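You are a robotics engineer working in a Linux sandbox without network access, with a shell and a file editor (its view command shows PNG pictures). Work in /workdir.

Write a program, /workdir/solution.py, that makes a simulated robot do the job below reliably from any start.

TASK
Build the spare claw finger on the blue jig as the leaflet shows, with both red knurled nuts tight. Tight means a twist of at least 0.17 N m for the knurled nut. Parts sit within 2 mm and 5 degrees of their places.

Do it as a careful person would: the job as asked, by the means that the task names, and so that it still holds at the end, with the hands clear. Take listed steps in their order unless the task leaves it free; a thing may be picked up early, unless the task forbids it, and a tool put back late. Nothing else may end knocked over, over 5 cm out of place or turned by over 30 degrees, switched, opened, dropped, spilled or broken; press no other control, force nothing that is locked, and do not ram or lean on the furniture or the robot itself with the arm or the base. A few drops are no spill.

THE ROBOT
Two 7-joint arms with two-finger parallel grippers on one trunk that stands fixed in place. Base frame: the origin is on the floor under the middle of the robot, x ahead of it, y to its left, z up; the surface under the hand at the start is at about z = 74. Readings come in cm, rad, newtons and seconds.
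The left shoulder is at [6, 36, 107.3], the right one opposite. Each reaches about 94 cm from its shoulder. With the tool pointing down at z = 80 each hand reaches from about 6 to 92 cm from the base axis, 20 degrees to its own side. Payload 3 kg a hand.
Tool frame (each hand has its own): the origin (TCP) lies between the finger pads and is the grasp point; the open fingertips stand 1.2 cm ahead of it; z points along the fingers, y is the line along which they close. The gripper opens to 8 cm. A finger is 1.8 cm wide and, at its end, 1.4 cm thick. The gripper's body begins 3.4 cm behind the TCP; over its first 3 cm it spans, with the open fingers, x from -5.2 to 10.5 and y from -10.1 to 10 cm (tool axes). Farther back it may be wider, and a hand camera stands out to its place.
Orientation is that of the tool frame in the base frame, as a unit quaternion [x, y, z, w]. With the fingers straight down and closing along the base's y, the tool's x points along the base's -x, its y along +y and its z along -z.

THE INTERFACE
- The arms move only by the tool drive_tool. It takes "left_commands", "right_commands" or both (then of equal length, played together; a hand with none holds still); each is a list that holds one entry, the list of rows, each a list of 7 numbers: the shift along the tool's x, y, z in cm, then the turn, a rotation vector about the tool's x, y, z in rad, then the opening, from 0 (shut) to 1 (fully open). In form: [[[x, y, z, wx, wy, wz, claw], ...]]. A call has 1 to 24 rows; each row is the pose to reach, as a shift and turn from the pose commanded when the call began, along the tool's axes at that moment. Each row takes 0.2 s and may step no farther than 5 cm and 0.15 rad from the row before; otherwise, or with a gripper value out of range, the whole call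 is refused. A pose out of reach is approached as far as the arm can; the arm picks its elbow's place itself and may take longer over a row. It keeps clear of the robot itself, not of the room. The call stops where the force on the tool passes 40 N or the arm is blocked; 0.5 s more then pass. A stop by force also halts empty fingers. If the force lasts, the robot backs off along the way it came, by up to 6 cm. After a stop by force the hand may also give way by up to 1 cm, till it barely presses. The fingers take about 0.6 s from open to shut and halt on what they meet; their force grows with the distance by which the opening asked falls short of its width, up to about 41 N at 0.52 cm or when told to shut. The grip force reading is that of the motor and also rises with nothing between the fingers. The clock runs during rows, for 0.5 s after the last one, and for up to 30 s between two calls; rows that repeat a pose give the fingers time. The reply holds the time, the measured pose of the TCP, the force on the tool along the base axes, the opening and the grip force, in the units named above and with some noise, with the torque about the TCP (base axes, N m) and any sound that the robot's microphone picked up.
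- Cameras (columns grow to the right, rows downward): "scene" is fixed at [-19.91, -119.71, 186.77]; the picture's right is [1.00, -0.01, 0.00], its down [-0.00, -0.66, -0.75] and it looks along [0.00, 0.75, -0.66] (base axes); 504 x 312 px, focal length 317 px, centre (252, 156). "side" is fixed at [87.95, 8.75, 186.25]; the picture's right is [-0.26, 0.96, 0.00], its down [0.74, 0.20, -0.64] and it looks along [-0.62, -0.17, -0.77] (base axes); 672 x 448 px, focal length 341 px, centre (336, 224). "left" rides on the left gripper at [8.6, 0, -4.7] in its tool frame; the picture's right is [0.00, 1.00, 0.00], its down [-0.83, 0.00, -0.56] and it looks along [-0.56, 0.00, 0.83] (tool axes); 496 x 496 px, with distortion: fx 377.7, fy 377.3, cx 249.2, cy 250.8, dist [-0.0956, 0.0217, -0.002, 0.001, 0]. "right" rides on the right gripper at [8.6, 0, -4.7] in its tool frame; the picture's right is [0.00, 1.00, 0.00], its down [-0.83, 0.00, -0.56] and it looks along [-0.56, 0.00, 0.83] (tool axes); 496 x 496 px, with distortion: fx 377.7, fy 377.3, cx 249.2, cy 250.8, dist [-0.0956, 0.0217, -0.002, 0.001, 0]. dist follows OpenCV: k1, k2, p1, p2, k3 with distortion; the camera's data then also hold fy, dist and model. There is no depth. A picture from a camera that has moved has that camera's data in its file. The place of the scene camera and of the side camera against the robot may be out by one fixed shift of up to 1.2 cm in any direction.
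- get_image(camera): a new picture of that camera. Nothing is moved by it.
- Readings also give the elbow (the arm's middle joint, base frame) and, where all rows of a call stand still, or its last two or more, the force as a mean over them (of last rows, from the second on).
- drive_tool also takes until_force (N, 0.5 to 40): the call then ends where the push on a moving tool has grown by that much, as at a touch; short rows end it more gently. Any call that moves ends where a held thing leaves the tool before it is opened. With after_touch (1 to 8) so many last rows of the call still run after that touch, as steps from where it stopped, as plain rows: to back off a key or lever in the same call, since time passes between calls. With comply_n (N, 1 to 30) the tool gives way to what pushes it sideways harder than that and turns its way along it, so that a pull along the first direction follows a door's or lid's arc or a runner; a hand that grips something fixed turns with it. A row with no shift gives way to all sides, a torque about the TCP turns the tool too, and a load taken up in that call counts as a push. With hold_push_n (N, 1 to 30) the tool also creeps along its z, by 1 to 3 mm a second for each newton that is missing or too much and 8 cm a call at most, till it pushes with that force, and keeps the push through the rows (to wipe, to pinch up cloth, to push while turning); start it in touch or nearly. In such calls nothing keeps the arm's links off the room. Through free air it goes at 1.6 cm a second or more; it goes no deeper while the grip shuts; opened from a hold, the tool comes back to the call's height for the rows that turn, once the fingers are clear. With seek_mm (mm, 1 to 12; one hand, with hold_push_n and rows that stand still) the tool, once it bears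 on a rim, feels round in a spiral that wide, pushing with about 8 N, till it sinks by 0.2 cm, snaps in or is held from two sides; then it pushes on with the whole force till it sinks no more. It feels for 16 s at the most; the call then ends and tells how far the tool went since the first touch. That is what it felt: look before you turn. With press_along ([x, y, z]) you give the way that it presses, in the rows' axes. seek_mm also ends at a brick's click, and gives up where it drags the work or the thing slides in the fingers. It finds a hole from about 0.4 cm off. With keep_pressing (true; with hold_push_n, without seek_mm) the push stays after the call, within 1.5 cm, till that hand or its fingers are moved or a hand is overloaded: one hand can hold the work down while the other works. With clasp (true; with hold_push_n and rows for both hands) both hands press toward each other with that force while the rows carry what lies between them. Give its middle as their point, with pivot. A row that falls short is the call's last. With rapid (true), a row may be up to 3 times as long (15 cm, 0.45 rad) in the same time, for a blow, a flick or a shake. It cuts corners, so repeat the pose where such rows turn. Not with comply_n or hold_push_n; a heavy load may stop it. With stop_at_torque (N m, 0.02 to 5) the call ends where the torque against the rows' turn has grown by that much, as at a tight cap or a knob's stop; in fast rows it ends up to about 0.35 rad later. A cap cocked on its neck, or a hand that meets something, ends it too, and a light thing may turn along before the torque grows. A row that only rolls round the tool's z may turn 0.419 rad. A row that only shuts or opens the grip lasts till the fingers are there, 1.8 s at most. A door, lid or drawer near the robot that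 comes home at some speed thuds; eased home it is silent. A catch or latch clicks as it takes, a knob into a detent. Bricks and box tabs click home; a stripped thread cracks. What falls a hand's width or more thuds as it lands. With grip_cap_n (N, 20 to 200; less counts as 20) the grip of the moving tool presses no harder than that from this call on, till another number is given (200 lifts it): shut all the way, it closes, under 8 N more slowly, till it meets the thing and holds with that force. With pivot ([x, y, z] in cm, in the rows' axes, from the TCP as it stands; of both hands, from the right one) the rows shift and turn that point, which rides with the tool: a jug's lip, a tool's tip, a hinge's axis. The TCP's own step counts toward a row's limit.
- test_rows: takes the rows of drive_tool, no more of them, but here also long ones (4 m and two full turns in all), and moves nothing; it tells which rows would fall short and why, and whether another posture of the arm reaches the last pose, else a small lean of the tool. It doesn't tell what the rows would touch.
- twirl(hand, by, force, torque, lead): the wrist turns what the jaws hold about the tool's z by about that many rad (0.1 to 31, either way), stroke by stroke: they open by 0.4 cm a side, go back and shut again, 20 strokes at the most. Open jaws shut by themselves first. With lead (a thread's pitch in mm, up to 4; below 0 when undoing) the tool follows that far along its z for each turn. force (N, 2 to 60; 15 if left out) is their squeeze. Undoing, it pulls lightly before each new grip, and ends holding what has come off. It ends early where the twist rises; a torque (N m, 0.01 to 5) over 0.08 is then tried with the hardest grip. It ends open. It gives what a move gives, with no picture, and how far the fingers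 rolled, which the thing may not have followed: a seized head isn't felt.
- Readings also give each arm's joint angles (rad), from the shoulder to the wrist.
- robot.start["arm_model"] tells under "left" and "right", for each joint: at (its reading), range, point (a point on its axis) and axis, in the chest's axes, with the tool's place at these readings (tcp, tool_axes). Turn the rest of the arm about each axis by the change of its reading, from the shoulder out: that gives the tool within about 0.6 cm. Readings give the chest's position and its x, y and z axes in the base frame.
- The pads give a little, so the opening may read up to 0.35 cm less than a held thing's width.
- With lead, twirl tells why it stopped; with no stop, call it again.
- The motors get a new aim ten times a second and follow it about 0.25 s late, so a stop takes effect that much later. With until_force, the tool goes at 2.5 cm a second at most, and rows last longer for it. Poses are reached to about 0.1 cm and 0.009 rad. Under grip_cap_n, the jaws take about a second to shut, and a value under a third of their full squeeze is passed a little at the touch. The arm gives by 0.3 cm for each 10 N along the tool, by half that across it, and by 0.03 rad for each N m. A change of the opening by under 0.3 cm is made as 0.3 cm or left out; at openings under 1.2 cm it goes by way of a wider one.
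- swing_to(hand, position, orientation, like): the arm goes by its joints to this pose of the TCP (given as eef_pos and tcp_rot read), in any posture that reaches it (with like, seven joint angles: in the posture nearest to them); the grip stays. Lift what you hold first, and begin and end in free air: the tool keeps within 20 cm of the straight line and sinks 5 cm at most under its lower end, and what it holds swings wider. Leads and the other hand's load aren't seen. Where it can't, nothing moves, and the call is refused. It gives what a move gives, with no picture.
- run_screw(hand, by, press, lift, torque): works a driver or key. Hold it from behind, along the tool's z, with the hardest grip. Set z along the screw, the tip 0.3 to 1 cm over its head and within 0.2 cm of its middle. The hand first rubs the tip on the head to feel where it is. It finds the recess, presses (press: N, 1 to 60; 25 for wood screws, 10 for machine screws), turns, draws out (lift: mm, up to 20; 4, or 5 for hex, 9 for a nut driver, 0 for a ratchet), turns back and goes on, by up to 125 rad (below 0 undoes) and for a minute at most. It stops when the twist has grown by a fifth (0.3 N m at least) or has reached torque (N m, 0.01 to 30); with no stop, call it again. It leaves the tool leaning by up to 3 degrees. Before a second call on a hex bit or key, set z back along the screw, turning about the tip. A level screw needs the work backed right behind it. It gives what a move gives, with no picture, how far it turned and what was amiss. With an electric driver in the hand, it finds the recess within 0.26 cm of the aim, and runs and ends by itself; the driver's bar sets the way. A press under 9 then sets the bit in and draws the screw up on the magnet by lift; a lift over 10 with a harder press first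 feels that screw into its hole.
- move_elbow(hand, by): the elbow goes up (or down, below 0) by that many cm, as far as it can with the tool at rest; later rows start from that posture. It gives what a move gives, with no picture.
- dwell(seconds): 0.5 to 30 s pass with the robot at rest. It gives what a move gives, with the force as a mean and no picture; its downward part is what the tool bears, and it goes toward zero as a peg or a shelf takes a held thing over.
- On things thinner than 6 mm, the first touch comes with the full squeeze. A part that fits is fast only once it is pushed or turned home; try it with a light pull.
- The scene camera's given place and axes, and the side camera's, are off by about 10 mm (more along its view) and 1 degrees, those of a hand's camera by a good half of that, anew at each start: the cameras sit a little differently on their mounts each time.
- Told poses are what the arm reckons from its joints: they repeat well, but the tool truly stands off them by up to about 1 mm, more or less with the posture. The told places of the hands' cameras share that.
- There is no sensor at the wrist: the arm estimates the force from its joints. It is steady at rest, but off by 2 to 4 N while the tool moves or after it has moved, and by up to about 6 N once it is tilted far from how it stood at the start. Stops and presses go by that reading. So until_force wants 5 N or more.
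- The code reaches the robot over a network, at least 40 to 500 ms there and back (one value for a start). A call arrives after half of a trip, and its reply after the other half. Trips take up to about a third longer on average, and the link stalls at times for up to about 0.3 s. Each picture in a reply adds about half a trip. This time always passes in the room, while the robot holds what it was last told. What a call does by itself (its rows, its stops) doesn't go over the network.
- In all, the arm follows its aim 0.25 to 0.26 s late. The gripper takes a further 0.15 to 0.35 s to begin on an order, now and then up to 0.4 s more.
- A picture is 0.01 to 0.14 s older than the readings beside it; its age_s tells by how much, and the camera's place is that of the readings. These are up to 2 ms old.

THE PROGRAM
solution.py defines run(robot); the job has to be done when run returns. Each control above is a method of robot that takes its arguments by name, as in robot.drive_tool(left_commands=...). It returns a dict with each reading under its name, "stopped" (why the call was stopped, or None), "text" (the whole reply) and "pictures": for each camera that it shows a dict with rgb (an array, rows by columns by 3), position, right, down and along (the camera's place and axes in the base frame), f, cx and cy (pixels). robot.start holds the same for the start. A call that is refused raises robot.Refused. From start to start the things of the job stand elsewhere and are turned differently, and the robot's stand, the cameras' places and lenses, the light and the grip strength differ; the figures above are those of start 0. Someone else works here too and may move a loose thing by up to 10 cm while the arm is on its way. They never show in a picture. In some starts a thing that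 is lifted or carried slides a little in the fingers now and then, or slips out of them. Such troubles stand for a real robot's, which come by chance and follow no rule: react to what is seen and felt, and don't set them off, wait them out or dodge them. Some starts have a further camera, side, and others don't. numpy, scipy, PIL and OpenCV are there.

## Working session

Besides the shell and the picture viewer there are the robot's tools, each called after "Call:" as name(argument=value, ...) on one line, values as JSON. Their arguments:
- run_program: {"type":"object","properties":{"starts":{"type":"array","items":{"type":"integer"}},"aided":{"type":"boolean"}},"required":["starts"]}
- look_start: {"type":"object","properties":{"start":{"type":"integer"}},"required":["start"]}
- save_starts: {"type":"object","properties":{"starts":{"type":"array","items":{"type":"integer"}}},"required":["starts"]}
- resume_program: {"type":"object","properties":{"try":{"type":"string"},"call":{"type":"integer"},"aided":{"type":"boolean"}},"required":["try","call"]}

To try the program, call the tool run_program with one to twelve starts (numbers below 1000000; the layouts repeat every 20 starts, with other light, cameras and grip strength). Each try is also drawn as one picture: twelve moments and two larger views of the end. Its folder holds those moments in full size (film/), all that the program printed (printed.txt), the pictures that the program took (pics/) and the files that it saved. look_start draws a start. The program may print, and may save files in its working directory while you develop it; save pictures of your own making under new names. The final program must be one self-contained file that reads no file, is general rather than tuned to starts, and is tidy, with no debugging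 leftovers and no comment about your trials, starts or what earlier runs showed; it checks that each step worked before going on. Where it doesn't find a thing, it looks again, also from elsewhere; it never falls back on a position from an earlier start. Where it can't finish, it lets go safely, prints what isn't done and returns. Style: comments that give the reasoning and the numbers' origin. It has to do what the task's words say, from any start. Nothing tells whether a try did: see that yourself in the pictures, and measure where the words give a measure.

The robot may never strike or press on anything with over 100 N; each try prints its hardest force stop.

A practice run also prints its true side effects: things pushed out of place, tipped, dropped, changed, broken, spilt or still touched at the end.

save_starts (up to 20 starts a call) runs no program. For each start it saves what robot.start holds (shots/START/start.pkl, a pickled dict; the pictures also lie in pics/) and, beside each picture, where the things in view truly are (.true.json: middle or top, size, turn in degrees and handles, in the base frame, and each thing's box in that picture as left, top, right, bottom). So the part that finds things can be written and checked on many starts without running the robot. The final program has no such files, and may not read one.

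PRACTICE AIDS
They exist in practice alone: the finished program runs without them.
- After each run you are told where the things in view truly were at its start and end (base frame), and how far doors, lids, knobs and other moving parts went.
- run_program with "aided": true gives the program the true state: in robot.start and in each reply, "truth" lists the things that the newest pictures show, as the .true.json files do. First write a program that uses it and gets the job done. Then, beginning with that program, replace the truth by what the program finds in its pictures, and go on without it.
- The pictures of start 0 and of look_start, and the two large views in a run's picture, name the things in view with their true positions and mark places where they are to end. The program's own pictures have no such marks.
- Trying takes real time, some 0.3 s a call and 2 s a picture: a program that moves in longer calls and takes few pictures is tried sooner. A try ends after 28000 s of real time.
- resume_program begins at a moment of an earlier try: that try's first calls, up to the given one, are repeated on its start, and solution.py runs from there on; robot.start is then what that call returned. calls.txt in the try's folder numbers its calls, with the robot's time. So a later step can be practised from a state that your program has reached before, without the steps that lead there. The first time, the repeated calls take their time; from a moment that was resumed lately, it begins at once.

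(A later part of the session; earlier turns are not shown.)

Call:
run_program(starts=[24,25,26,27,28,29,30,31,32,33,34,35], aided=true)

```text
start 24: the program ran to its end; ended at 103 s after 72 calls; force stops 0; side effects: none; picture: runs/015_start24/film.png
truly, at the start (base frame, cm): finger plate middle [50.4, 30.9, 76.3], turned -107.0 degrees; black spacer middle [65.8, -30.8, 75.0], turned 21.0 degrees; hex bolt middle [52.1, -16.6, 77.1], turned 12.0 degrees; finger plate middle [58.4, 28.4, 76.3], turned -107.0 degrees; black spacer middle [55.7, -34.2, 75.0], turned -118.0 degrees; pivot bushing middle [65.7, -15.5, 75.2], turned -101.0 degrees; grip roller middle [47.8, -26.6, 76.4], turned -180.0 degrees; knurled nut middle [58.0, -24.2, 75.9], turned 82.0 degrees; knurled nut middle [52.1, -24.7, 75.8], turned 103.0 degrees; claw finger leaflet middle [85.3, 1.2, 87.3], turned -83.0 degrees; finger jig middle [58.5, 2.0, 75.2], turned -90.0 degrees; plate board middle [54.4, 29.3, 75.0], turned -107.0 degrees; bolt board middle [55.5, -22.5, 75.1], turned -90.0 degrees; team t-shirt middle [83.5, 40.8, 76.6], its own corners (two of the hem, then the upper outer ends) [[89.0, 43.1, 74.6], [86.4, 38.4, 74.2], [82.6, 44.2, 74.1], [83.7, 26.2, 74.7]], the middle of its top edge [79.5, 37.0, 74.2], 20% lying open; towel middle [86.2, -31.3, 76.4], its own corners [[91.3, -32.2, 74.1], [94.1, -24.0, 76.4], [90.7, -24.7, 76.6], [75.8, -37.6, 74.1]], 22% lying open
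truly, at the end (base frame, cm): finger plate middle [50.4, 30.9, 76.3], turned -107.0 degrees; black spacer middle [65.8, -30.8, 75.0], turned 21.0 degrees; finger plate middle [58.4, 28.4, 76.3], turned -107.0 degrees; pivot bushing middle [65.7, -15.5, 75.2], turned -101.0 degrees; grip roller middle [47.8, -26.6, 76.4], turned -180.0 degrees; bolt board middle [55.5, -22.5, 75.1], turned -90.0 degrees; finger jig middle [58.5, 2.0, 75.2], turned -90.0 degrees; claw finger leaflet middle [85.3, 1.2, 87.3], turned -83.0 degrees; towel middle [86.2, -31.3, 76.4], its own corners [[91.3, -32.2, 74.1], [94.1, -24.0, 76.4], [90.7, -24.7, 76.6], [75.8, -37.6, 74.1]], 22% lying open; folded team t-shirt middle [54.0, 57.7, 77.1], turned -89.0 degrees; folded team t-shirt middle [54.8, 58.2, 75.0], turned -91.0 degrees; plate board middle [54.4, 29.3, 75.0], turned -107.0 degrees
8 parts

start 25: the program ran to its end; ended at 88 s after 72 calls; force stops 0; side effects: none; picture: runs/015_start25/film.png
truly, at the start (base frame, cm): hex bolt middle [60.2, -6.1, 76.0], turned -50.0 degrees; finger plate middle [48.4, 46.9, 76.3], turned -113.0 degrees; black spacer middle [57.3, -16.1, 76.1], turned 78.0 degrees; hex bolt middle [61.2, 3.6, 74.4], turned -23.0 degrees; finger plate middle [56.1, 43.7, 76.3], turned -113.0 degrees; black spacer middle [45.0, -18.7, 75.0], turned -1.0 degrees; pivot bushing middle [45.8, -11.1, 76.5], turned 98.0 degrees; grip roller middle [54.0, -9.3, 76.5], turned -158.0 degrees; knurled nut middle [47.1, 2.4, 75.0], turned 62.0 degrees; finger jig middle [53.5, 17.0, 75.2], turned -90.0 degrees; bolt board middle [50.5, -7.5, 75.1], turned -90.0 degrees; plate board middle [52.2, 44.9, 75.0], turned -113.0 degrees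; claw finger leaflet middle [80.0, 18.1, 87.3], turned -80.0 degrees; towel middle [81.2, -16.3, 76.4], its own corners [[86.3, -17.2, 74.1], [89.1, -9.0, 76.4], [85.7, -9.7, 76.6], [70.8, -22.6, 74.1]], 22% lying open
truly, at the end (base frame, cm): hex bolt middle [60.2, -6.1, 76.0], turned -50.0 degrees; finger plate middle [48.4, 46.9, 76.3], turned -113.0 degrees; hex bolt middle [61.2, 3.6, 74.4], turned -23.0 degrees; finger plate middle [56.1, 43.7, 76.3], turned -113.0 degrees; grip roller middle [54.0, -9.3, 76.5], turned -158.0 degrees; knurled nut middle [47.1, 2.4, 75.0], turned 62.0 degrees; bolt board middle [50.5, -7.5, 75.1], turned -90.0 degrees; finger jig middle [53.5, 17.0, 75.2], turned -90.0 degrees; claw finger leaflet middle [80.0, 18.1, 87.3], turned -80.0 degrees; folded team t-shirt middle [49.0, 72.7, 77.1], turned -89.0 degrees; towel middle [81.2, -16.3, 76.4], its own corners [[86.3, -17.2, 74.1], [89.1, -9.0, 76.4], [85.7, -9.7, 76.6], [70.8, -22.6, 74.1]], 22% lying open; folded team t-shirt middle [49.8, 73.2, 75.0], turned -91.0 degrees; plate board middle [52.2, 44.9, 75.0], turned -113.0 degrees; team t-shirt middle [78.5, 55.8, 76.6], its own corners (two of the hem, then the upper outer ends) [[84.0, 58.1, 74.6], [81.4, 53.4, 74.2], [77.6, 59.2, 74.1], [78.7, 41.2, 74.7]], the middle of its top edge [74.5, 52.0, 74.2], 20% lying open
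  37.4 r SHORT [55.046 21.246 90.262] p=[53.   20.55 89.27] rot=[-0.191  0.271  0.05 ] F=[0.4 0.7 0.7] M=[-0.08, 0.1, 0.18] w=2.39 gf=0.1  ['right hand out of reach, approached as far as the arm can: row 8 (row 8: the arm is stretched; short by 0.2 cm and 0.07 rad)']
8 parts

start 26: the program ran to its end; ended at 94 s after 72 calls; force stops 0; side effects: none; picture: runs/015_start26/film.png
truly, at the start (base frame, cm): hex bolt middle [59.3, -17.4, 77.1], turned 40.0 degrees; finger plate middle [47.4, 30.9, 76.3], turned -112.0 degrees; black spacer middle [62.5, -31.1, 75.0], turned 132.0 degrees; hex bolt middle [56.5, -13.6, 77.1], turned 143.0 degrees; finger plate middle [55.2, 27.8, 76.3], turned -112.0 degrees; pivot bushing middle [54.1, -26.9, 76.5], turned -19.0 degrees; grip roller middle [53.0, -17.8, 76.5], turned -131.0 degrees; knurled nut middle [44.7, -16.9, 75.8], turned -90.0 degrees; knurled nut middle [44.7, -22.5, 75.8], turned -90.0 degrees; bolt board middle [50.5, -22.5, 75.1], turned -90.0 degrees; towel middle [81.2, -31.3, 76.4], its own corners [[86.4, -32.1, 74.1], [89.2, -24.0, 76.4], [85.7, -24.7, 76.6], [70.8, -37.6, 74.1]], 22% lying open; plate board middle [51.2, 28.9, 75.0], turned -112.0 degrees; finger jig middle [53.5, 2.0, 75.2], turned -90.0 degrees; claw finger leaflet middle [83.1, 0.8, 87.3], turned -100.0 degrees; team t-shirt middle [78.5, 40.8, 76.6], its own corners (two of the hem, then the upper outer ends) [[84.0, 43.1, 74.6], [81.4, 38.5, 74.2], [77.6, 44.2, 74.1], [78.6, 26.2, 74.7]], the middle of its top edge [74.5, 37.0, 74.2], 20% lying open
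truly, at the end (base frame, cm): hex bolt middle [59.3, -17.4, 77.1], turned 40.0 degrees; finger plate middle [47.4, 30.9, 76.3], turned -112.0 degrees; black spacer middle [62.5, -31.1, 75.0], turned 132.0 degrees; hex bolt middle [56.5, -13.6, 77.1], turned 143.0 degrees; finger plate middle [55.2, 27.8, 76.3], turned -112.0 degrees; pivot bushing middle [54.1, -26.9, 76.5], turned -19.0 degrees; grip roller middle [53.0, -17.8, 76.5], turned -131.0 degrees; bolt board middle [50.5, -22.5, 75.1], turned -90.0 degrees; finger jig middle [53.5, 2.0, 75.2], turned -90.0 degrees; folded team t-shirt middle [48.9, 57.7, 77.1], turned -89.0 degrees; folded team t-shirt middle [49.8, 58.2, 75.0], turned -91.0 degrees; claw finger leaflet middle [83.1, 0.8, 87.3], turned -100.0 degrees; plate board middle [51.2, 28.9, 75.0], turned -112.0 degrees; towel middle [81.2, -31.3, 76.4], its own corners [[86.4, -32.1, 74.1], [89.2, -24.0, 76.4], [85.7, -24.7, 76.6], [70.8, -37.6, 74.1]], 22% lying open; team t-shirt middle [78.5, 40.8, 76.6], its own corners (two of the hem, then the upper outer ends) [[84.0, 43.1, 74.6], [81.4, 38.5, 74.2], [77.6, 44.2, 74.1], [78.6, 26.2, 74.7]], the middle of its top edge [74.5, 37.0, 74.2], 20% lying open
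8 parts

start 27: the program ran to its end; ended at 92 s after 72 calls; force stops 0; side effects: none; picture: runs/015_start27/film.png
truly, at the start (base frame, cm): finger plate middle [41.9, 36.9, 76.3], turned -67.0 degrees; black spacer middle [61.2, -26.3, 75.0], turned -147.0 degrees; finger plate middle [49.6, 40.2, 76.3], turned -67.0 degrees; pivot bushing middle [61.9, -12.5, 74.8], turned 84.0 degrees; grip roller middle [41.6, -10.8, 76.4], turned -162.0 degrees; finger jig middle [53.5, 12.0, 75.2], turned -90.0 degrees; plate board middle [46.0, 38.2, 75.0], turned -67.0 degrees; bolt board middle [50.2, -12.6, 75.1], turned -95.0 degrees; towel middle [81.2, -21.3, 76.4], its own corners [[86.3, -22.2, 74.1], [89.1, -14.0, 76.4], [85.7, -14.7, 76.6], [70.8, -27.6, 74.1]], 22% lying open; claw finger leaflet middle [86.6, 11.2, 87.3], turned -84.0 degrees
truly, at the end (base frame, cm): hex bolt middle [48.5, -2.8, 76.0], turned 17.0 degrees; finger plate middle [41.9, 36.9, 76.3], turned -67.0 degrees; black spacer middle [61.2, -26.3, 75.0], turned -147.0 degrees; hex bolt middle [47.2, -10.3, 77.1], turned -101.0 degrees; finger plate middle [49.6, 40.2, 76.3], turned -67.0 degrees; pivot bushing middle [61.9, -12.5, 74.8], turned 84.0 degrees; grip roller middle [41.6, -10.8, 76.4], turned -162.0 degrees; knurled nut middle [41.1, -3.5, 75.1], turned 85.0 degrees; bolt board middle [50.2, -12.6, 75.1], turned -95.0 degrees; finger jig middle [53.5, 12.0, 75.2], turned -90.0 degrees; folded team t-shirt middle [49.0, 67.7, 77.1], turned -89.0 degrees; folded team t-shirt middle [49.8, 68.2, 75.0], turned -91.0 degrees; plate board middle [46.0, 38.2, 75.0], turned -67.0 degrees; towel middle [81.2, -21.3, 76.4], its own corners [[86.3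, -22.2, 74.1], [89.1, -14.0, 76.4], [85.7, -14.7, 76.6], [70.8, -27.6, 74.1]], 22% lying open; claw finger leaflet middle [86.6, 11.2, 87.3], turned -84.0 degrees; team t-shirt middle [78.5, 50.8, 76.6], its own corners (two of the hem, then the upper outer ends) [[84.0, 53.1, 74.6], [81.4, 48.4, 74.2], [77.6, 54.2, 74.1], [78.7, 36.2, 74.7]], the middle of its top edge [74.5, 47.0, 74.2], 20% lying open
  37.9 r SHORT [55.046 16.246 90.262] p=[53.89 15.81 89.82] rot=[-0.265  0.376  0.519] F=[ 0.3 -2.  -0.4] M=[0.11, 0.15, -0.02] w=2.39 gf=0.1  ['right hand out of reach, approached as far as the arm can: row 12 (row 12: the arm is stretched; short by 0.4 cm and 0.122 rad)']
8 parts

start 28: the program ran to its end; ended at 109 s after 72 calls; force stops 0; side effects: none; picture: runs/015_start28/film.png
truly, at the start (base frame, cm): hex bolt middle [59.0, 1.7, 77.1], turned 74.0 degrees; finger plate middle [50.0, 45.1, 76.3], turned -89.0 degrees; finger plate middle [58.4, 45.2, 76.3], turned -89.0 degrees; black spacer middle [58.1, -21.6, 75.0], turned -2.0 degrees; grip roller middle [55.3, -6.7, 76.4], turned 107.0 degrees; towel middle [81.2, -16.3, 76.4], its own corners [[86.3, -17.2, 74.1], [89.1, -9.0, 76.4], [85.7, -9.7, 76.6], [70.8, -22.6, 74.1]], 22% lying open; plate board middle [54.3, 44.7, 75.0], turned -89.0 degrees; bolt board middle [52.2, -6.8, 75.1], turned -81.0 degrees; finger jig middle [53.5, 17.0, 75.2], turned -90.0 degrees; claw finger leaflet middle [82.2, 17.2, 87.3], turned -105.0 degrees; team t-shirt middle [78.5, 55.8, 76.6], its own corners (two of the hem, then the upper outer ends) [[84.0, 58.1, 74.6], [81.4, 53.4, 74.2], [77.6, 59.2, 74.1], [78.7, 41.2, 74.7]], the middle of its top edge [74.5, 52.0, 74.2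], 20% lying open; folded team t-shirt middle [49.0, 72.7, 77.1], turned -89.0 degrees
truly, at the end (base frame, cm): hex bolt middle [59.0, 1.7, 77.1], turned 74.0 degrees; finger plate middle [50.0, 45.1, 76.3], turned -89.0 degrees; black spacer middle [48.5, -13.3, 76.1], turned -122.0 degrees; hex bolt middle [48.2, -4.1, 77.1], turned -77.0 degrees; finger plate middle [58.4, 45.2, 76.3], turned -89.0 degrees; black spacer middle [58.1, -21.6, 75.0], turned -2.0 degrees; pivot bushing middle [44.1, -3.7, 76.5], turned 146.0 degrees; grip roller middle [55.3, -6.7, 76.4], turned 107.0 degrees; knurled nut middle [41.0, 0.9, 75.0], turned -104.0 degrees; knurled nut middle [48.5, 4.6, 74.7], turned 39.0 degrees; bolt board middle [52.2, -6.8, 75.1], turned -81.0 degrees; finger jig middle [53.5, 17.0, 75.2], turned -90.0 degrees; folded team t-shirt middle [49.0, 72.7, 77.1], turned -89.0 degrees; folded team t-shirt middle [49.8, 73.2, 75.0], turned -91.0 degrees; plate board middle [54.3, 44.7, 75.0], turned -89.0 degrees; claw finger leaflet middle [82.2, 17.2, 87.3], turned -105.0 degrees
  48.0 r SHORT [55.046 21.246 90.262] p=[53.07 20.63 89.3 ] rot=[-0.191  0.269  0.04 ] F=[-0.5 -1.1  1.1] M=[0.17, -0.16, 0.24] w=2.41 gf=0.0  ['right hand out of reach, approached as far as the arm can: row 8 (row 8: the arm is stretched; short by 0.2 cm and 0.07 rad)']
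8 parts

start 29: the program ran to its end; ended at 91 s after 72 calls; force stops 0; side effects: none; picture: runs/015_start29/film.png
truly, at the start (base frame, cm): hex bolt middle [59.0, -19.7, 77.1], turned 103.0 degrees; finger plate middle [49.1, 34.4, 76.3], turned -103.0 degrees; black spacer middle [42.9, -24.4, 75.0], turned 60.0 degrees; hex bolt middle [51.1, -7.9, 76.0], turned -27.0 degrees; finger plate middle [57.3, 32.5, 76.3], turned -103.0 degrees; black spacer middle [51.0, -26.2, 76.1], turned -87.0 degrees; pivot bushing middle [46.6, -22.6, 76.5], turned -121.0 degrees; grip roller middle [49.3, -17.8, 76.4], turned 46.0 degrees; knurled nut middle [65.5, -22.5, 75.0], turned 26.0 degrees; knurled nut middle [65.8, -7.8, 75.1], turned 117.0 degrees; bolt board middle [55.5, -17.5, 75.1], turned -90.0 degrees; claw finger leaflet middle [82.0, 4.5, 87.3], turned -90.0 degrees; finger jig middle [58.5, 7.0, 75.2], turned -90.0 degrees; plate board middle [53.2, 33.0, 75.0], turned -103.0 degrees
truly, at the end (base frame, cm): hex bolt middle [59.0, -19.7, 77.1], turned 103.0 degrees; finger plate middle [49.1, 34.4, 76.3], turned -103.0 degrees; black spacer middle [42.9, -24.4, 75.0], turned 60.0 degrees; finger plate middle [57.3, 32.5, 76.3], turned -103.0 degrees; black spacer middle [51.0, -26.2, 76.1], turned -87.0 degrees; pivot bushing middle [46.6, -22.6, 76.5], turned -121.0 degrees; grip roller middle [49.3, -17.8, 76.4], turned 46.0 degrees; knurled nut middle [65.5, -22.5, 75.0], turned 26.0 degrees; knurled nut middle [65.8, -7.8, 75.1], turned 117.0 degrees; bolt board middle [55.5, -17.5, 75.1], turned -90.0 degrees; finger jig middle [58.5, 7.0, 75.2], turned -90.0 degrees; claw finger leaflet middle [82.0, 4.5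, 87.3], turned -90.0 degrees; folded team t-shirt middle [53.9, 62.7, 77.1], turned -89.0 degrees; towel middle [86.2, -26.3, 76.4], its own corners [[91.3, -27.1, 74.1], [94.2, -19.0, 76.4], [90.7, -19.7, 76.6], [75.8, -32.6, 74.1]], 22% lying open; folded team t-shirt middle [54.8, 63.2, 75.0], turned -91.0 degrees; plate board middle [53.2, 33.0, 75.0], turned -103.0 degrees
  41.3 r SHORT [60.046 11.246 90.262] p=[58.83 10.82 89.78] rot=[-0.267  0.378  0.517] F=[-1.2 -1.2 -0.8] M=[0.21, -0.05, -0.09] w=2.41 gf=0.1  ['right hand out of reach, approached as far as the arm can: row 12 (row 12: the arm is stretched; short by 0.3 cm and 0.14 rad)']
8 parts

start 30: the program ran to its end; ended at 88 s after 72 calls; force stops 0; side effects: none; picture: runs/015_start30/film.png
truly, at the start (base frame, cm): hex bolt middle [58.5, -17.4, 77.1], turned -166.0 degrees; finger plate middle [54.4, 33.6, 76.3], turned -68.0 degrees; black spacer middle [53.0, -27.4, 75.0], turned -107.0 degrees; hex bolt middle [64.7, -19.0, 77.1], turned -56.0 degrees; finger plate middle [62.2, 36.7, 76.3], turned -68.0 degrees; black spacer middle [52.8, -31.9, 75.0], turned -152.0 degrees; pivot bushing middle [44.7, -13.7, 74.8], turned 92.0 degrees; grip roller middle [44.6, -18.5, 75.1], turned 91.0 degrees; knurled nut middle [50.2, -17.3, 75.8], turned -92.0 degrees; bolt board middle [56.0, -17.6, 75.1], turned -92.0 degrees; finger jig middle [58.5, 7.0, 75.2], turned -90.0 degrees; plate board middle [58.6, 34.8, 75.0], turned -68.0 degrees; claw finger leaflet middle [89.6, 6.1, 87.3], turned -92.0 degrees; towel middle [86.2, -26.3, 76.4], its own corners [[91.3, -27.2, 74.1], [94.1, -19.0, 76.4], [90.7, -19.7, 76.6], [75.8, -32.6, 74.1]], 22% lying open
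truly, at the end (base frame, cm): hex bolt middle [58.5, -17.4, 77.1], turned -166.0 degrees; finger plate middle [54.4, 33.6, 76.3], turned -68.0 degrees; black spacer middle [53.0, -27.4, 75.0], turned -107.0 degrees; hex bolt middle [64.7, -19.0, 77.1], turned -56.0 degrees; finger plate middle [62.2, 36.7, 76.3], turned -68.0 degrees; pivot bushing middle [44.7, -13.7, 74.8], turned 92.0 degrees; grip roller middle [44.6, -18.5, 75.1], turned 91.0 degrees; knurled nut middle [47.8, -4.9, 74.7], turned -126.0 degrees; knurled nut middle [50.2, -17.3, 75.8], turned -92.0 degrees; bolt board middle [56.0, -17.6, 75.1], turned -92.0 degrees; finger jig middle [58.5, 7.0, 75.2], turned -90.0 degrees; folded team t-shirt middle [54.0, 62.7, 77.1], turned -89.0 degrees; folded team t-shirt middle [54.8, 63.2, 75.0], turned -91.0 degrees; plate board middle [58.6, 34.8, 75.0], turned -68.0 degrees; claw finger leaflet middle [89.6, 6.1, 87.3], turned -92.0 degrees; towel middle [86.2, -26.3, 76.4], its own corners [[91.3, -27.2, 74.1], [94.1, -19.0, 76.4], [90.7, -19.7, 76.6], [75.8, -32.6, 74.1]], 22% lying open
  36.4 r SHORT [60.046 11.246 90.262] p=[58.8  10.85 89.72] rot=[-0.269  0.378  0.508] F=[ 0.9 -1.8 -1. ] M=[0.22, 0.08, -0.1] w=2.39 gf=0.1  ['right hand out of reach, approached as far as the arm can: row 12 (row 12: the arm is stretched; short by 0.3 cm and 0.14 rad)']
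8 parts

start 31: the program ran to its end; ended at 85 s after 72 calls; force stops 0; side effects: none; picture: runs/015_start31/film.png
truly, at the start (base frame, cm): hex bolt middle [51.1, -7.1, 74.4], turned 176.0 degrees; finger plate middle [51.4, 33.6, 76.3], turned -88.0 degrees; black spacer middle [55.9, -25.4, 76.1], turned 154.0 degrees; hex bolt middle [67.8, -5.6, 74.9], turned -82.0 degrees; finger plate middle [59.8, 33.8, 76.3], turned -88.0 degrees; black spacer middle [61.2, -32.5, 75.0], turned -61.0 degrees; pivot bushing middle [63.8, -21.1, 76.5], turned -88.0 degrees; grip roller middle [49.3, -16.9, 75.3], turned -98.0 degrees; knurled nut middle [53.7, -12.8, 75.8], turned -85.0 degrees; knurled nut middle [54.6, -17.1, 75.8], turned 10.0 degrees; finger jig middle [63.5, 7.0, 75.2], turned -90.0 degrees; plate board middle [55.7, 33.3, 75.0], turned -88.0 degrees; bolt board middle [59.9, -17.9, 75.1], turned -85.0 degrees; claw finger leaflet middle [96.2, 5.8, 87.3], turned -87.0 degrees
truly, at the end (base frame, cm): finger plate middle [51.4, 33.6, 76.3], turned -88.0 degrees; hex bolt middle [67.8, -5.6, 74.9], turned -82.0 degrees; finger plate middle [59.8, 33.8, 76.3], turned -88.0 degrees; pivot bushing middle [63.8, -21.1, 76.5], turned -88.0 degrees; finger jig middle [63.5, 7.0, 75.2], turned -90.0 degrees; bolt board middle [59.9, -17.9, 75.1], turned -85.0 degrees; claw finger leaflet middle [96.2, 5.8, 87.3], turned -87.0 degrees; folded team t-shirt middle [58.9, 62.7, 77.1], turned -89.0 degrees; plate board middle [55.7, 33.3, 75.0], turned -88.0 degrees; towel middle [91.2, -26.3, 76.4], its own corners [[96.3, -27.1, 74.1], [99.2, -19.0, 76.4], [95.7, -19.7, 76.6], [80.8, -32.6, 74.1]], 22% lying open; folded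 team t-shirt middle [59.8, 63.2, 75.0], turned -91.0 degrees
  34.9 r SHORT [65.046 11.246 90.262] p=[63.03 10.58 89.33] rot=[-0.183  0.265  0.028] F=[-0.7  0.2 -0.9] M=[-0.05, -0.18, 0.02] w=2.41 gf=0.0  ['right hand out of reach, approached as far as the arm can: row 8 (row 8: the arm is stretched; short by 0.2 cm and 0.087 rad)']
8 parts

start 32: the program ran to its end; ended at 90 s after 72 calls; force stops 0; side effects: none; picture: runs/015_start32/film.png
truly, at the start (base frame, cm): hex bolt middle [47.1, -13.4, 77.1], turned 174.0 degrees; finger plate middle [45.7, 32.4, 76.3], turned -86.0 degrees; black spacer middle [64.2, -23.5, 75.0], turned 127.0 degrees; hex bolt middle [48.2, -18.3, 77.1], turned -59.0 degrees; finger plate middle [54.1, 33.0, 76.3], turned -86.0 degrees; black spacer middle [48.1, -30.6, 75.0], turned -139.0 degrees; pivot bushing middle [53.8, -7.4, 74.8], turned 103.0 degrees; grip roller middle [56.8, -21.5, 76.4], turned -174.0 degrees; knurled nut middle [42.2, -15.5, 75.8], turned 41.0 degrees; knurled nut middle [52.7, -21.4, 75.8], turned 33.0 degrees; claw finger leaflet middle [84.4, 7.7, 87.3], turned -99.0 degrees; finger jig middle [53.5, 7.0, 75.2], turned -90.0 degrees; bolt board middle [50.5, -17.5, 75.1], turned -90.0 degrees; plate board middle [50.1, 32.3, 75.0], turned -86.0 degrees; towel middle [81.2, -26.3, 76.4], its own corners [[86.3, -27.1, 74.1], [89.2, -19.0, 76.4], [85.7, -19.7, 76.6], [70.8, -32.6, 74.1]], 22% lying open; team t-shirt middle [78.5, 45.8, 76.6], its own corners (two of the hem, then the upper outer ends) [[84.0, 48.1, 74.6], [81.4, 43.5, 74.2], [77.6, 49.2, 74.1], [78.6, 31.2, 74.7]], the middle of its top edge [74.5, 42.0, 74.2], 20% lying open
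truly, at the end (base frame, cm): hex bolt middle [47.1, -13.4, 77.1], turned 174.0 degrees; finger plate middle [45.7, 32.4, 76.3], turned -86.0 degrees; black spacer middle [64.2, -23.5, 75.0], turned 127.0 degrees; hex bolt middle [48.2, -18.3, 77.1], turned -59.0 degrees; finger plate middle [54.1, 33.0, 76.3], turned -86.0 degrees; black spacer middle [48.1, -30.6, 75.0], turned -139.0 degrees; pivot bushing middle [53.8, -7.4, 74.8], turned 103.0 degrees; grip roller middle [56.8, -21.5, 76.4], turned -174.0 degrees; knurled nut middle [42.2, -15.5, 75.8], turned 41.0 degrees; knurled nut middle [52.7, -21.4, 75.8], turned 33.0 degrees; bolt board middle [50.5, -17.5, 75.1], turned -90.0 degrees; finger jig middle [53.5, 7.0, 75.2], turned -90.0 degrees; folded team t-shirt middle [48.9, 62.7, 77.1], turned -89.0 degrees; folded team t-shirt middle [49.8, 63.2, 75.0], turned -91.0 degrees; plate board middle [50.1, 32.3, 75.0], turned -86.0 degrees; claw finger leaflet middle [84.4, 7.7, 87.3], turned -99.0 degrees
8 parts

start 33: the program ran to its end; ended at 88 s after 72 calls; force stops 0; side effects: none; picture: runs/015_start33/film.png
truly, at the start (base frame, cm): hex bolt middle [60.2, -20.3, 76.0], turned -12.0 degrees; finger plate middle [50.6, 36.2, 76.3], turned -87.0 degrees; black spacer middle [49.0, -29.2, 75.0], turned 25.0 degrees; hex bolt middle [50.3, -20.9, 77.1], turned -131.0 degrees; finger plate middle [59.0, 36.7, 76.3], turned -87.0 degrees; black spacer middle [45.0, -28.0, 75.0], turned 6.0 degrees; pivot bushing middle [53.9, -9.9, 76.5], turned -52.0 degrees; grip roller middle [53.3, -16.0, 76.4], turned 156.0 degrees; knurled nut middle [47.2, -7.6, 75.0], turned -112.0 degrees; knurled nut middle [41.6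, -17.2, 75.8], turned 28.0 degrees; finger jig middle [53.5, 7.0, 75.2], turned -90.0 degrees; bolt board middle [50.5, -17.5, 75.1], turned -90.0 degrees; claw finger leaflet middle [84.2, 8.1, 87.3], turned -100.0 degrees; plate board middle [55.0, 36.0, 75.0], turned -87.0 degrees; towel middle [81.2, -26.3, 76.4], its own corners [[86.3, -27.2, 74.1], [89.1, -19.0, 76.4], [85.7, -19.7, 76.6], [70.8, -32.6, 74.1]], 22% lying open; team t-shirt middle [78.5, 45.8, 76.6], its own corners (two of the hem, then the upper outer ends) [[84.0, 48.1, 74.6], [81.4, 43.4, 74.2], [77.6, 49.2, 74.1], [78.7, 31.2, 74.7]], the middle of its top edge [74.5, 42.0, 74.2], 20% lying open
truly, at the end (base frame, cm): hex bolt middle [60.2, -20.3, 76.0], turned -12.0 degrees; finger plate middle [50.6, 36.2, 76.3], turned -87.0 degrees; black spacer middle [49.0, -29.2, 75.0], turned 25.0 degrees; hex bolt middle [50.3, -20.9, 77.1], turned -131.0 degrees; finger plate middle [59.0, 36.7, 76.3], turned -87.0 degrees; black spacer middle [45.0, -28.0, 75.0], turned 6.0 degrees; pivot bushing middle [53.9, -9.9, 76.5], turned -52.0 degrees; grip roller middle [53.3, -16.0, 76.4], turned 156.0 degrees; knurled nut middle [47.2, -7.6, 75.0], turned -112.0 degrees; knurled nut middle [41.6, -17.2, 75.8], turned 28.0 degrees; bolt board middle [50.5, -17.5, 75.1], turned -90.0 degrees; finger jig middle [53.5, 7.0, 75.2], turned -90.0 degrees; folded team t-shirt middle [49.0, 62.7, 77.1], turned -89.0 degrees; folded team t-shirt middle [49.8, 63.2, 75.0], turned -91.0 degrees; plate board middle [55.0, 36.0, 75.0], turned -87.0 degrees; claw finger leaflet middle [84.2, 8.1, 87.3], turned -100.0 degrees
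8 parts

start 34: the program ran to its end; ended at 86 s after 72 calls; force stops 0; side effects: none; picture: runs/015_start34/film.png
truly, at the start (base frame, cm): hex bolt middle [59.2, -8.2, 76.0], turned -78.0 degrees; finger plate middle [49.6, 34.3, 76.3], turned -69.0 degrees; hex bolt middle [51.3, -20.7, 77.1], turned -111.0 degrees; finger plate middle [57.5, 37.3, 76.3], turned -69.0 degrees; black spacer middle [58.3, -31.7, 75.0], turned 100.0 degrees; grip roller middle [56.3, -16.2, 76.5], turned -118.0 degrees; knurled nut middle [49.1, -13.9, 75.8], turned 92.0 degrees; knurled nut middle [47.1, -20.3, 75.8], turned -145.0 degrees; finger jig middle [53.5, 7.0, 75.2], turned -90.0 degrees; bolt board middle [52.7, -17.5, 75.1], turned -94.0 degrees; plate board middle [53.8, 35.4, 75.0], turned -69.0 degrees; towel middle [81.2, -26.3, 76.4], its own corners [[86.3, -27.1, 74.1], [89.2, -19.0, 76.4], [85.7, -19.7, 76.6], [70.8, -32.6, 74.1]], 22% lying open; claw finger leaflet middle [85.3, 7.0, 87.3], turned -96.0 degrees
truly, at the end (base frame, cm): hex bolt middle [59.2, -8.2, 76.0], turned -78.0 degrees; finger plate middle [49.6, 34.3, 76.3], turned -69.0 degrees; finger plate middle [57.5, 37.3, 76.3], turned -69.0 degrees; grip roller middle [56.3, -16.2, 76.5], turned -118.0 degrees; bolt board middle [52.7, -17.5, 75.1], turned -94.0 degrees; finger jig middle [53.5, 7.0, 75.2], turned -90.0 degrees; folded team t-shirt middle [48.9, 62.7, 77.1], turned -89.0 degrees; folded team t-shirt middle [49.8, 63.2, 75.0], turned -91.0 degrees; towel middle [81.2, -26.3, 76.4], its own corners [[86.3, -27.1, 74.1], [89.2, -19.0, 76.4], [85.7, -19.7, 76.6], [70.8, -32.6, 74.1]], 22% lying open; claw finger leaflet middle [85.3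, 7.0, 87.3], turned -96.0 degrees; plate board middle [53.8, 35.4, 75.0], turned -69.0 degrees; team t-shirt middle [78.5, 45.8, 76.6], its own corners (two of the hem, then the upper outer ends) [[84.0, 48.1, 74.6], [81.4, 43.5, 74.2], [77.6, 49.2, 74.1], [78.6, 31.2, 74.7]], the middle of its top edge [74.5, 42.0, 74.2], 20% lying open
8 parts

start 35: the program ran to its end; ended at 96 s after 72 calls; force stops 0; side effects: none; picture: runs/015_start35/film.png
truly, at the start (base frame, cm): hex bolt middle [55.7, -7.6, 76.0], turned 6.0 degrees; finger plate middle [55.2, 33.3, 76.3], turned -94.0 degrees; black spacer middle [48.5, -29.1, 75.0], turned -106.0 degrees; hex bolt middle [51.9, -5.2, 74.4], turned -86.0 degrees; finger plate middle [63.6, 32.8, 76.3], turned -94.0 degrees; black spacer middle [48.6, -23.5, 76.1], turned 145.0 degrees; grip roller middle [51.5, -12.0, 76.2], turned 89.0 degrees; knurled nut middle [47.9, -19.5, 75.8], turned -72.0 degrees; knurled nut middle [58.4, -21.9, 75.8], turned -111.0 degrees; finger jig middle [58.5, 7.0, 75.2], turned -90.0 degrees; bolt board middle [55.5, -17.5, 75.1], turned -90.0 degrees; plate board middle [59.5, 32.6, 75.0], turned -94.0 degrees; claw finger leaflet middle [90.2, 6.8, 87.3], turned -79.0 degrees; towel middle [86.2, -26.3, 76.4], its own corners [[91.3, -27.1, 74.1], [94.2, -19.0, 76.4], [90.7, -19.7, 76.6], [75.8, -32.6, 74.1]], 22% lying open
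truly, at the end (base frame, cm): hex bolt middle [55.7, -7.6, 76.0], turned 6.0 degrees; finger plate middle [55.2, 33.3, 76.3], turned -94.0 degrees; hex bolt middle [51.9, -5.2, 74.4], turned -86.0 degrees; finger plate middle [63.6, 32.8, 76.3], turned -94.0 degrees; grip roller middle [51.5, -12.0, 76.2], turned 89.0 degrees; knurled nut middle [58.4, -21.9, 75.8], turned -111.0 degrees; bolt board middle [55.5, -17.5, 75.1], turned -90.0 degrees; finger jig middle [58.5, 7.0, 75.2], turned -90.0 degrees; folded team t-shirt middle [53.9, 62.7, 77.1], turned -89.0 degrees; folded team t-shirt middle [54.8, 63.2, 75.0], turned -91.0 degrees; plate board middle [59.5, 32.6, 75.0], turned -94.0 degrees; claw finger leaflet middle [90.2, 6.8, 87.3], turned -79.0 degrees; towel middle [86.2, -26.3, 76.4], its own corners [[91.3, -27.1, 74.1], [94.2, -19.0, 76.4], [90.7, -19.7, 76.6], [75.8, -32.6, 74.1]], 22% lying open
  40.8 r SHORT [60.046 11.246 90.262] p=[58.81 10.81 89.65] rot=[-0.265  0.382  0.51 ] F=[1.5 0.2 0.6] M=[0.15, 0.23, -0.15] w=2.41 gf=0.1  ['right hand out of reach, approached as far as the arm can: row 12 (row 12: the arm is stretched; short by 0.4 cm and 0.14 rad)']
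8 parts
```

```bash
cd /workdir; for r in runs/015*; do stat -c '%y %n' $r/solution.py $r/printed.txt; done | cut -c12-19,36- | paste - -; du -sh runs; df -h . | tail -1
```

```text
12:19:17 runs/015_start24/solution.py	12:21:17 runs/015_start24/printed.txt
12:17:55 runs/015_start25/solution.py	12:19:54 runs/015_start25/printed.txt
12:18:35 runs/015_start26/solution.py	12:20:36 runs/015_start26/printed.txt
12:17:54 runs/015_start27/solution.py	12:19:57 runs/015_start27/printed.txt
12:18:34 runs/015_start28/solution.py	12:20:46 runs/015_start28/printed.txt
12:17:53 runs/015_start29/solution.py	12:19:57 runs/015_start29/printed.txt
12:19:18 runs/015_start30/solution.py	12:21:10 runs/015_start30/printed.txt
12:18:34 runs/015_start31/solution.py	12:20:32 runs/015_start31/printed.txt
12:18:34 runs/015_start32/solution.py	12:20:35 runs/015_start32/printed.txt
12:19:20 runs/015_start33/solution.py	12:21:14 runs/015_start33/printed.txt
12:19:17 runs/015_start34/solution.py	12:21:08 runs/015_start34/printed.txt
12:17:55 runs/015_start35/solution.py	12:20:01 runs/015_start35/printed.txt
904M	runs
/dev/vda        252G  2.4G   79G   3% /
```

Call:
run_program(starts=[36,37,38,39], aided=true)

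```text
start 36: the program ran to its end; ended at 83 s after 72 calls; force stops 0; side effects: none; picture: runs/016_start36/film.png
truly, at the start (base frame, cm): hex bolt middle [59.4, -14.6, 77.1], turned -117.0 degrees; finger plate middle [43.0, 31.2, 76.3], turned -88.0 degrees; black spacer middle [61.3, -28.0, 75.0], turned -94.0 degrees; hex bolt middle [57.1, -22.1, 77.1], turned 171.0 degrees; finger plate middle [51.4, 31.4, 76.3], turned -88.0 degrees; pivot bushing middle [58.2, -5.7, 74.8], turned -180.0 degrees; grip roller middle [47.5, -12.1, 76.4], turned 159.0 degrees; bolt board middle [50.5, -17.5, 75.1], turned -90.0 degrees; finger jig middle [53.5, 7.0, 75.2], turned -90.0 degrees; plate board middle [47.3, 30.9, 75.0], turned -88.0 degrees; claw finger leaflet middle [78.1, 7.1, 87.3], turned -93.0 degrees; towel middle [81.2, -26.3, 76.4], its own corners [[86.3, -27.1, 74.1], [89.2, -19.0, 76.4], [85.7, -19.7, 76.6], [70.8, -32.6, 74.1]], 22% lying open
truly, at the end (base frame, cm): hex bolt middle [59.4, -14.6, 77.1], turned -117.0 degrees; finger plate middle [43.0, 31.2, 76.3], turned -88.0 degrees; black spacer middle [61.3, -28.0, 75.0], turned -94.0 degrees; hex bolt middle [57.1, -22.1, 77.1], turned 171.0 degrees; finger plate middle [51.4, 31.4, 76.3], turned -88.0 degrees; pivot bushing middle [58.2, -5.7, 74.8], turned -180.0 degrees; bolt board middle [50.5, -17.5, 75.1], turned -90.0 degrees; finger jig middle [53.5, 7.0, 75.2], turned -90.0 degrees; claw finger leaflet middle [78.1, 7.1, 87.3], turned -93.0 degrees; folded team t-shirt middle [48.9, 62.7, 77.1], turned -89.0 degrees; folded team t-shirt middle [49.8, 63.2, 75.0], turned -91.0 degrees; plate board middle [47.3, 30.9, 75.0], turned -88.0 degrees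; towel middle [81.2, -26.3, 76.4], its own corners [[86.3, -27.1, 74.1], [89.2, -19.0, 76.4], [85.7, -19.7, 76.6], [70.8, -32.6, 74.1]], 22% lying open; team t-shirt middle [78.5, 45.8, 76.6], its own corners (two of the hem, then the upper outer ends) [[84.0, 48.1, 74.6], [81.4, 43.5, 74.2], [77.6, 49.2, 74.1], [78.6, 31.2, 74.7]], the middle of its top edge [74.5, 42.0, 74.2], 20% lying open
8 parts

start 37: the program ran to its end; ended at 119 s after 72 calls; force stops 0; side effects: none; picture: runs/016_start37/film.png
truly, at the start (base frame, cm): finger plate middle [51.6, 29.3, 76.3], turned -90.0 degrees; black spacer middle [58.7, -28.7, 76.1], turned -142.0 degrees; finger plate middle [60.0, 29.3, 76.3], turned -90.0 degrees; black spacer middle [59.2, -33.8, 75.0], turned 144.0 degrees; pivot bushing middle [60.4, -17.1, 75.4], turned 34.0 degrees; grip roller middle [54.0, -27.6, 76.4], turned 45.0 degrees; knurled nut middle [40.6, -26.5, 75.0], turned -23.0 degrees; knurled nut middle [40.5, -18.1, 75.0], turned -23.0 degrees; bolt board middle [50.5, -22.5, 75.1], turned -90.0 degrees; plate board middle [55.9, 28.9, 75.0], turned -90.0 degrees; finger jig middle [53.5, 2.0, 75.2], turned -90.0 degrees; claw finger leaflet middle [86.3, 2.5, 87.3], turned -104.0 degrees; towel middle [81.2, -31.3, 76.4], its own corners [[86.4, -32.1, 74.1], [89.2, -24.0, 76.4], [85.7, -24.7, 76.6], [70.8, -37.6, 74.1]], 22% lying open; team t-shirt middle [78.5, 40.8, 76.6], its own corners (two of the hem, then the upper outer ends) [[84.0, 43.1, 74.6], [81.4, 38.5, 74.2], [77.6, 44.2, 74.1], [78.6, 26.2, 74.7]], the middle of its top edge [74.5, 37.0, 74.2], 20% lying open
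truly, at the end (base frame, cm): hex bolt middle [45.5, -15.0, 77.1], turned 71.0 degrees; finger plate middle [51.6, 29.3, 76.3], turned -90.0 degrees; black spacer middle [58.7, -28.7, 76.1], turned -142.0 degrees; hex bolt middle [55.6, -12.7, 76.0], turned -133.0 degrees; finger plate middle [60.0, 29.3, 76.3], turned -90.0 degrees; black spacer middle [59.2, -33.8, 75.0], turned 144.0 degrees; pivot bushing middle [60.4, -17.1, 75.4], turned 34.0 degrees; grip roller middle [54.0, -27.6, 76.4], turned 45.0 degrees; knurled nut middle [40.6, -26.5, 75.0], turned -23.0 degrees; knurled nut middle [40.5, -18.1, 75.0], turned -23.0 degrees; bolt board middle [50.5, -22.5, 75.1], turned -90.0 degrees; finger jig middle [53.5, 2.0, 75.2], turned -90.0 degrees; folded team t-shirt middle [48.9, 57.7, 77.1], turned -89.0 degrees; folded team t-shirt middle [49.8, 58.2, 75.0], turned -91.0 degrees; plate board middle [55.9, 28.9, 75.0], turned -90.0 degrees; towel middle [81.2, -31.3, 76.4], its own corners [[86.4, -32.1, 74.1], [89.2, -24.0, 76.4], [85.7, -24.7, 76.6], [70.8, -37.6, 74.1]], 22% lying open
8 parts

start 38: the program ran to its end; ended at 88 s after 72 calls; force stops 0; side effects: none; picture: runs/016_start38/film.png
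truly, at the start (base frame, cm): finger plate middle [48.7, 34.7, 76.3], turned -101.0 degrees; black spacer middle [54.6, -25.7, 76.1], turned -73.0 degrees; hex bolt middle [53.8, -8.3, 77.1], turned 139.0 degrees; finger plate middle [57.0, 33.1, 76.3], turned -101.0 degrees; black spacer middle [66.2, -24.4, 75.0], turned -14.0 degrees; pivot bushing middle [60.7, -9.0, 75.4], turned 78.0 degrees; grip roller middle [50.6, -17.2, 76.7], turned -91.0 degrees; knurled nut middle [49.1, -5.2, 74.7], turned -87.0 degrees; knurled nut middle [52.5, -22.1, 75.8], turned -30.0 degrees; bolt board middle [50.6, -17.2, 75.1], turned -91.0 degrees; plate board middle [52.9, 33.4, 75.0], turned -101.0 degrees; claw finger leaflet middle [76.3, 7.8, 87.3], turned -91.0 degrees; team t-shirt middle [78.5, 45.8, 76.6], its own corners (two of the hem, then the upper outer ends) [[84.0, 48.1, 74.6], [81.4, 43.5, 74.2], [77.6, 49.2, 74.1], [78.6, 31.2, 74.7]], the middle of its top edge [74.5, 42.0, 74.2], 20% lying open; finger jig middle [53.5, 7.0, 75.2], turned -90.0 degrees; towel middle [81.2, -26.3, 76.4], its own corners [[86.3, -27.1, 74.1], [89.2, -19.0, 76.4], [85.7, -19.7, 76.6], [70.8, -32.6, 74.1]], 22% lying open
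truly, at the end (base frame, cm): hex bolt middle [42.1, -12.1, 77.1], turned -89.0 degrees; finger plate middle [48.7, 34.7, 76.3], turned -101.0 degrees; black spacer middle [54.6, -25.7, 76.1], turned -73.0 degrees; hex bolt middle [53.8, -8.3, 77.1], turned 139.0 degrees; finger plate middle [57.0, 33.1, 76.3], turned -101.0 degrees; black spacer middle [66.2, -24.4, 75.0], turned -14.0 degrees; pivot bushing middle [60.7, -9.0, 75.4], turned 78.0 degrees; grip roller middle [50.6, -17.2, 76.7], turned -91.0 degrees; knurled nut middle [49.1, -5.2, 74.7], turned -87.0 degrees; knurled nut middle [52.5, -22.1, 75.8], turned -30.0 degrees; bolt board middle [50.6, -17.2, 75.1], turned -91.0 degrees; finger jig middle [53.5, 7.0, 75.2], turned -90.0 degrees; folded team t-shirt middle [48.9, 62.7, 77.1], turned -89.0 degrees; folded team t-shirt middle [49.8, 63.2, 75.0], turned -91.0 degrees; claw finger leaflet middle [76.3, 7.8, 87.3], turned -91.0 degrees; plate board middle [52.9, 33.4, 75.0], turned -101.0 degrees
8 parts

start 39: the program ran to its end; ended at 102 s after 72 calls; force stops 0; side effects: none; picture: runs/016_start39/film.png
truly, at the start (base frame, cm): hex bolt middle [52.7, -7.5, 77.1], turned -34.0 degrees; finger plate middle [53.3, 39.3, 76.3], turned -69.0 degrees; black spacer middle [53.5, -23.7, 75.0], turned -112.0 degrees; hex bolt middle [63.9, -8.5, 77.1], turned -77.0 degrees; finger plate middle [61.1, 42.3, 76.3], turned -69.0 degrees; black spacer middle [57.3, -25.2, 75.0], turned -23.0 degrees; pivot bushing middle [49.7, -10.1, 76.5], turned 6.0 degrees; grip roller middle [44.3, -12.2, 75.1], turned -90.0 degrees; knurled nut middle [58.6, -13.7, 75.8], turned -113.0 degrees; knurled nut middle [65.5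, -16.4, 74.9], turned 86.0 degrees; finger jig middle [58.5, 12.0, 75.2], turned -90.0 degrees; plate board middle [57.5, 40.4, 75.0], turned -69.0 degrees; bolt board middle [55.5, -12.5, 75.1], turned -90.0 degrees; claw finger leaflet middle [93.1, 13.3, 87.3], turned -98.0 degrees; towel middle [86.2, -21.3, 76.4], its own corners [[91.3, -22.1, 74.1], [94.2, -14.0, 76.4], [90.7, -14.7, 76.6], [75.8, -27.6, 74.1]], 22% lying open
truly, at the end (base frame, cm): hex bolt middle [52.7, -7.5, 77.1], turned -34.0 degrees; finger plate middle [53.3, 39.3, 76.3], turned -69.0 degrees; black spacer middle [53.5, -23.7, 75.0], turned -112.0 degrees; hex bolt middle [63.9, -8.5, 77.1], turned -77.0 degrees; finger plate middle [61.1, 42.3, 76.3], turned -69.0 degrees; black spacer middle [57.3, -25.2, 75.0], turned -23.0 degrees; pivot bushing middle [49.7, -10.1, 76.5], turned 6.0 degrees; grip roller middle [44.3, -12.2, 75.1], turned -90.0 degrees; knurled nut middle [58.6, -13.7, 75.8], turned -113.0 degrees; knurled nut middle [65.5, -16.4, 74.9], turned 86.0 degrees; bolt board middle [55.5, -12.5, 75.1], turned -90.0 degrees; finger jig middle [58.5, 12.0, 75.2], turned -90.0 degrees; folded team t-shirt middle [53.9, 67.7, 77.1], turned -89.0 degrees; folded team t-shirt middle [54.8, 68.2, 75.0], turned -91.0 degrees; plate board middle [57.5, 40.4, 75.0], turned -69.0 degrees; towel middle [86.2, -21.3, 76.4], its own corners [[91.3, -22.1, 74.1], [94.2, -14.0, 76.4], [90.7, -14.7, 76.6], [75.8, -27.6, 74.1]], 22% lying open
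  41.7 r SHORT [60.046 16.246 90.262] p=[58.   15.52 89.26] rot=[-0.195  0.281  0.066] F=[ 0.2 -0.6 -0.1] M=[-0.07, -0.03, -0.1] w=2.41 gf=0.0  ['right hand out of reach, approached as far as the arm can: row 9 (row 9: the arm is stretched; short by 0.5 cm and 0.175 rad)']
8 parts
```

```bash
cd /workdir; cp solution.py dev/collect1.py; cat > dev/data.py <<'EOF'
import pickle,glob,numpy as np,cv2
def load(s): return pickle.load(open(glob.glob(f'/workdir/runs/01[4-6]_start{s}/log.pkl')[0],'rb'))
def sheet(ims,cols,out,scale=1):
    h,w=ims[0].shape[:2];rows=-(-len(ims)//cols);M=np.zeros((rows*h,cols*w,3),np.uint8)
    for i,m in enumerate(ims):
        if m.ndim==2: m=np.dstack([m]*3)
        M[i//cols*h:(i//cols+1)*h,i%cols*w:(i%cols+1)*w]=m
    if scale!=1: M=cv2.resize(M,None,fx=scale,fy=scale,interpolation=cv2.INTER_AREA if scale<1 else cv2.INTER_CUBIC)
    cv2.imwrite(out,M[...,::-1])
EOF
cd dev; python -c "
from data import *
D=load(23)
sheet([d['pic']['rgb'] for d in D if d['tag'] in('survey','plates')],3,'/workdir/pics/a.png')
"
```

```text
(no output)
```

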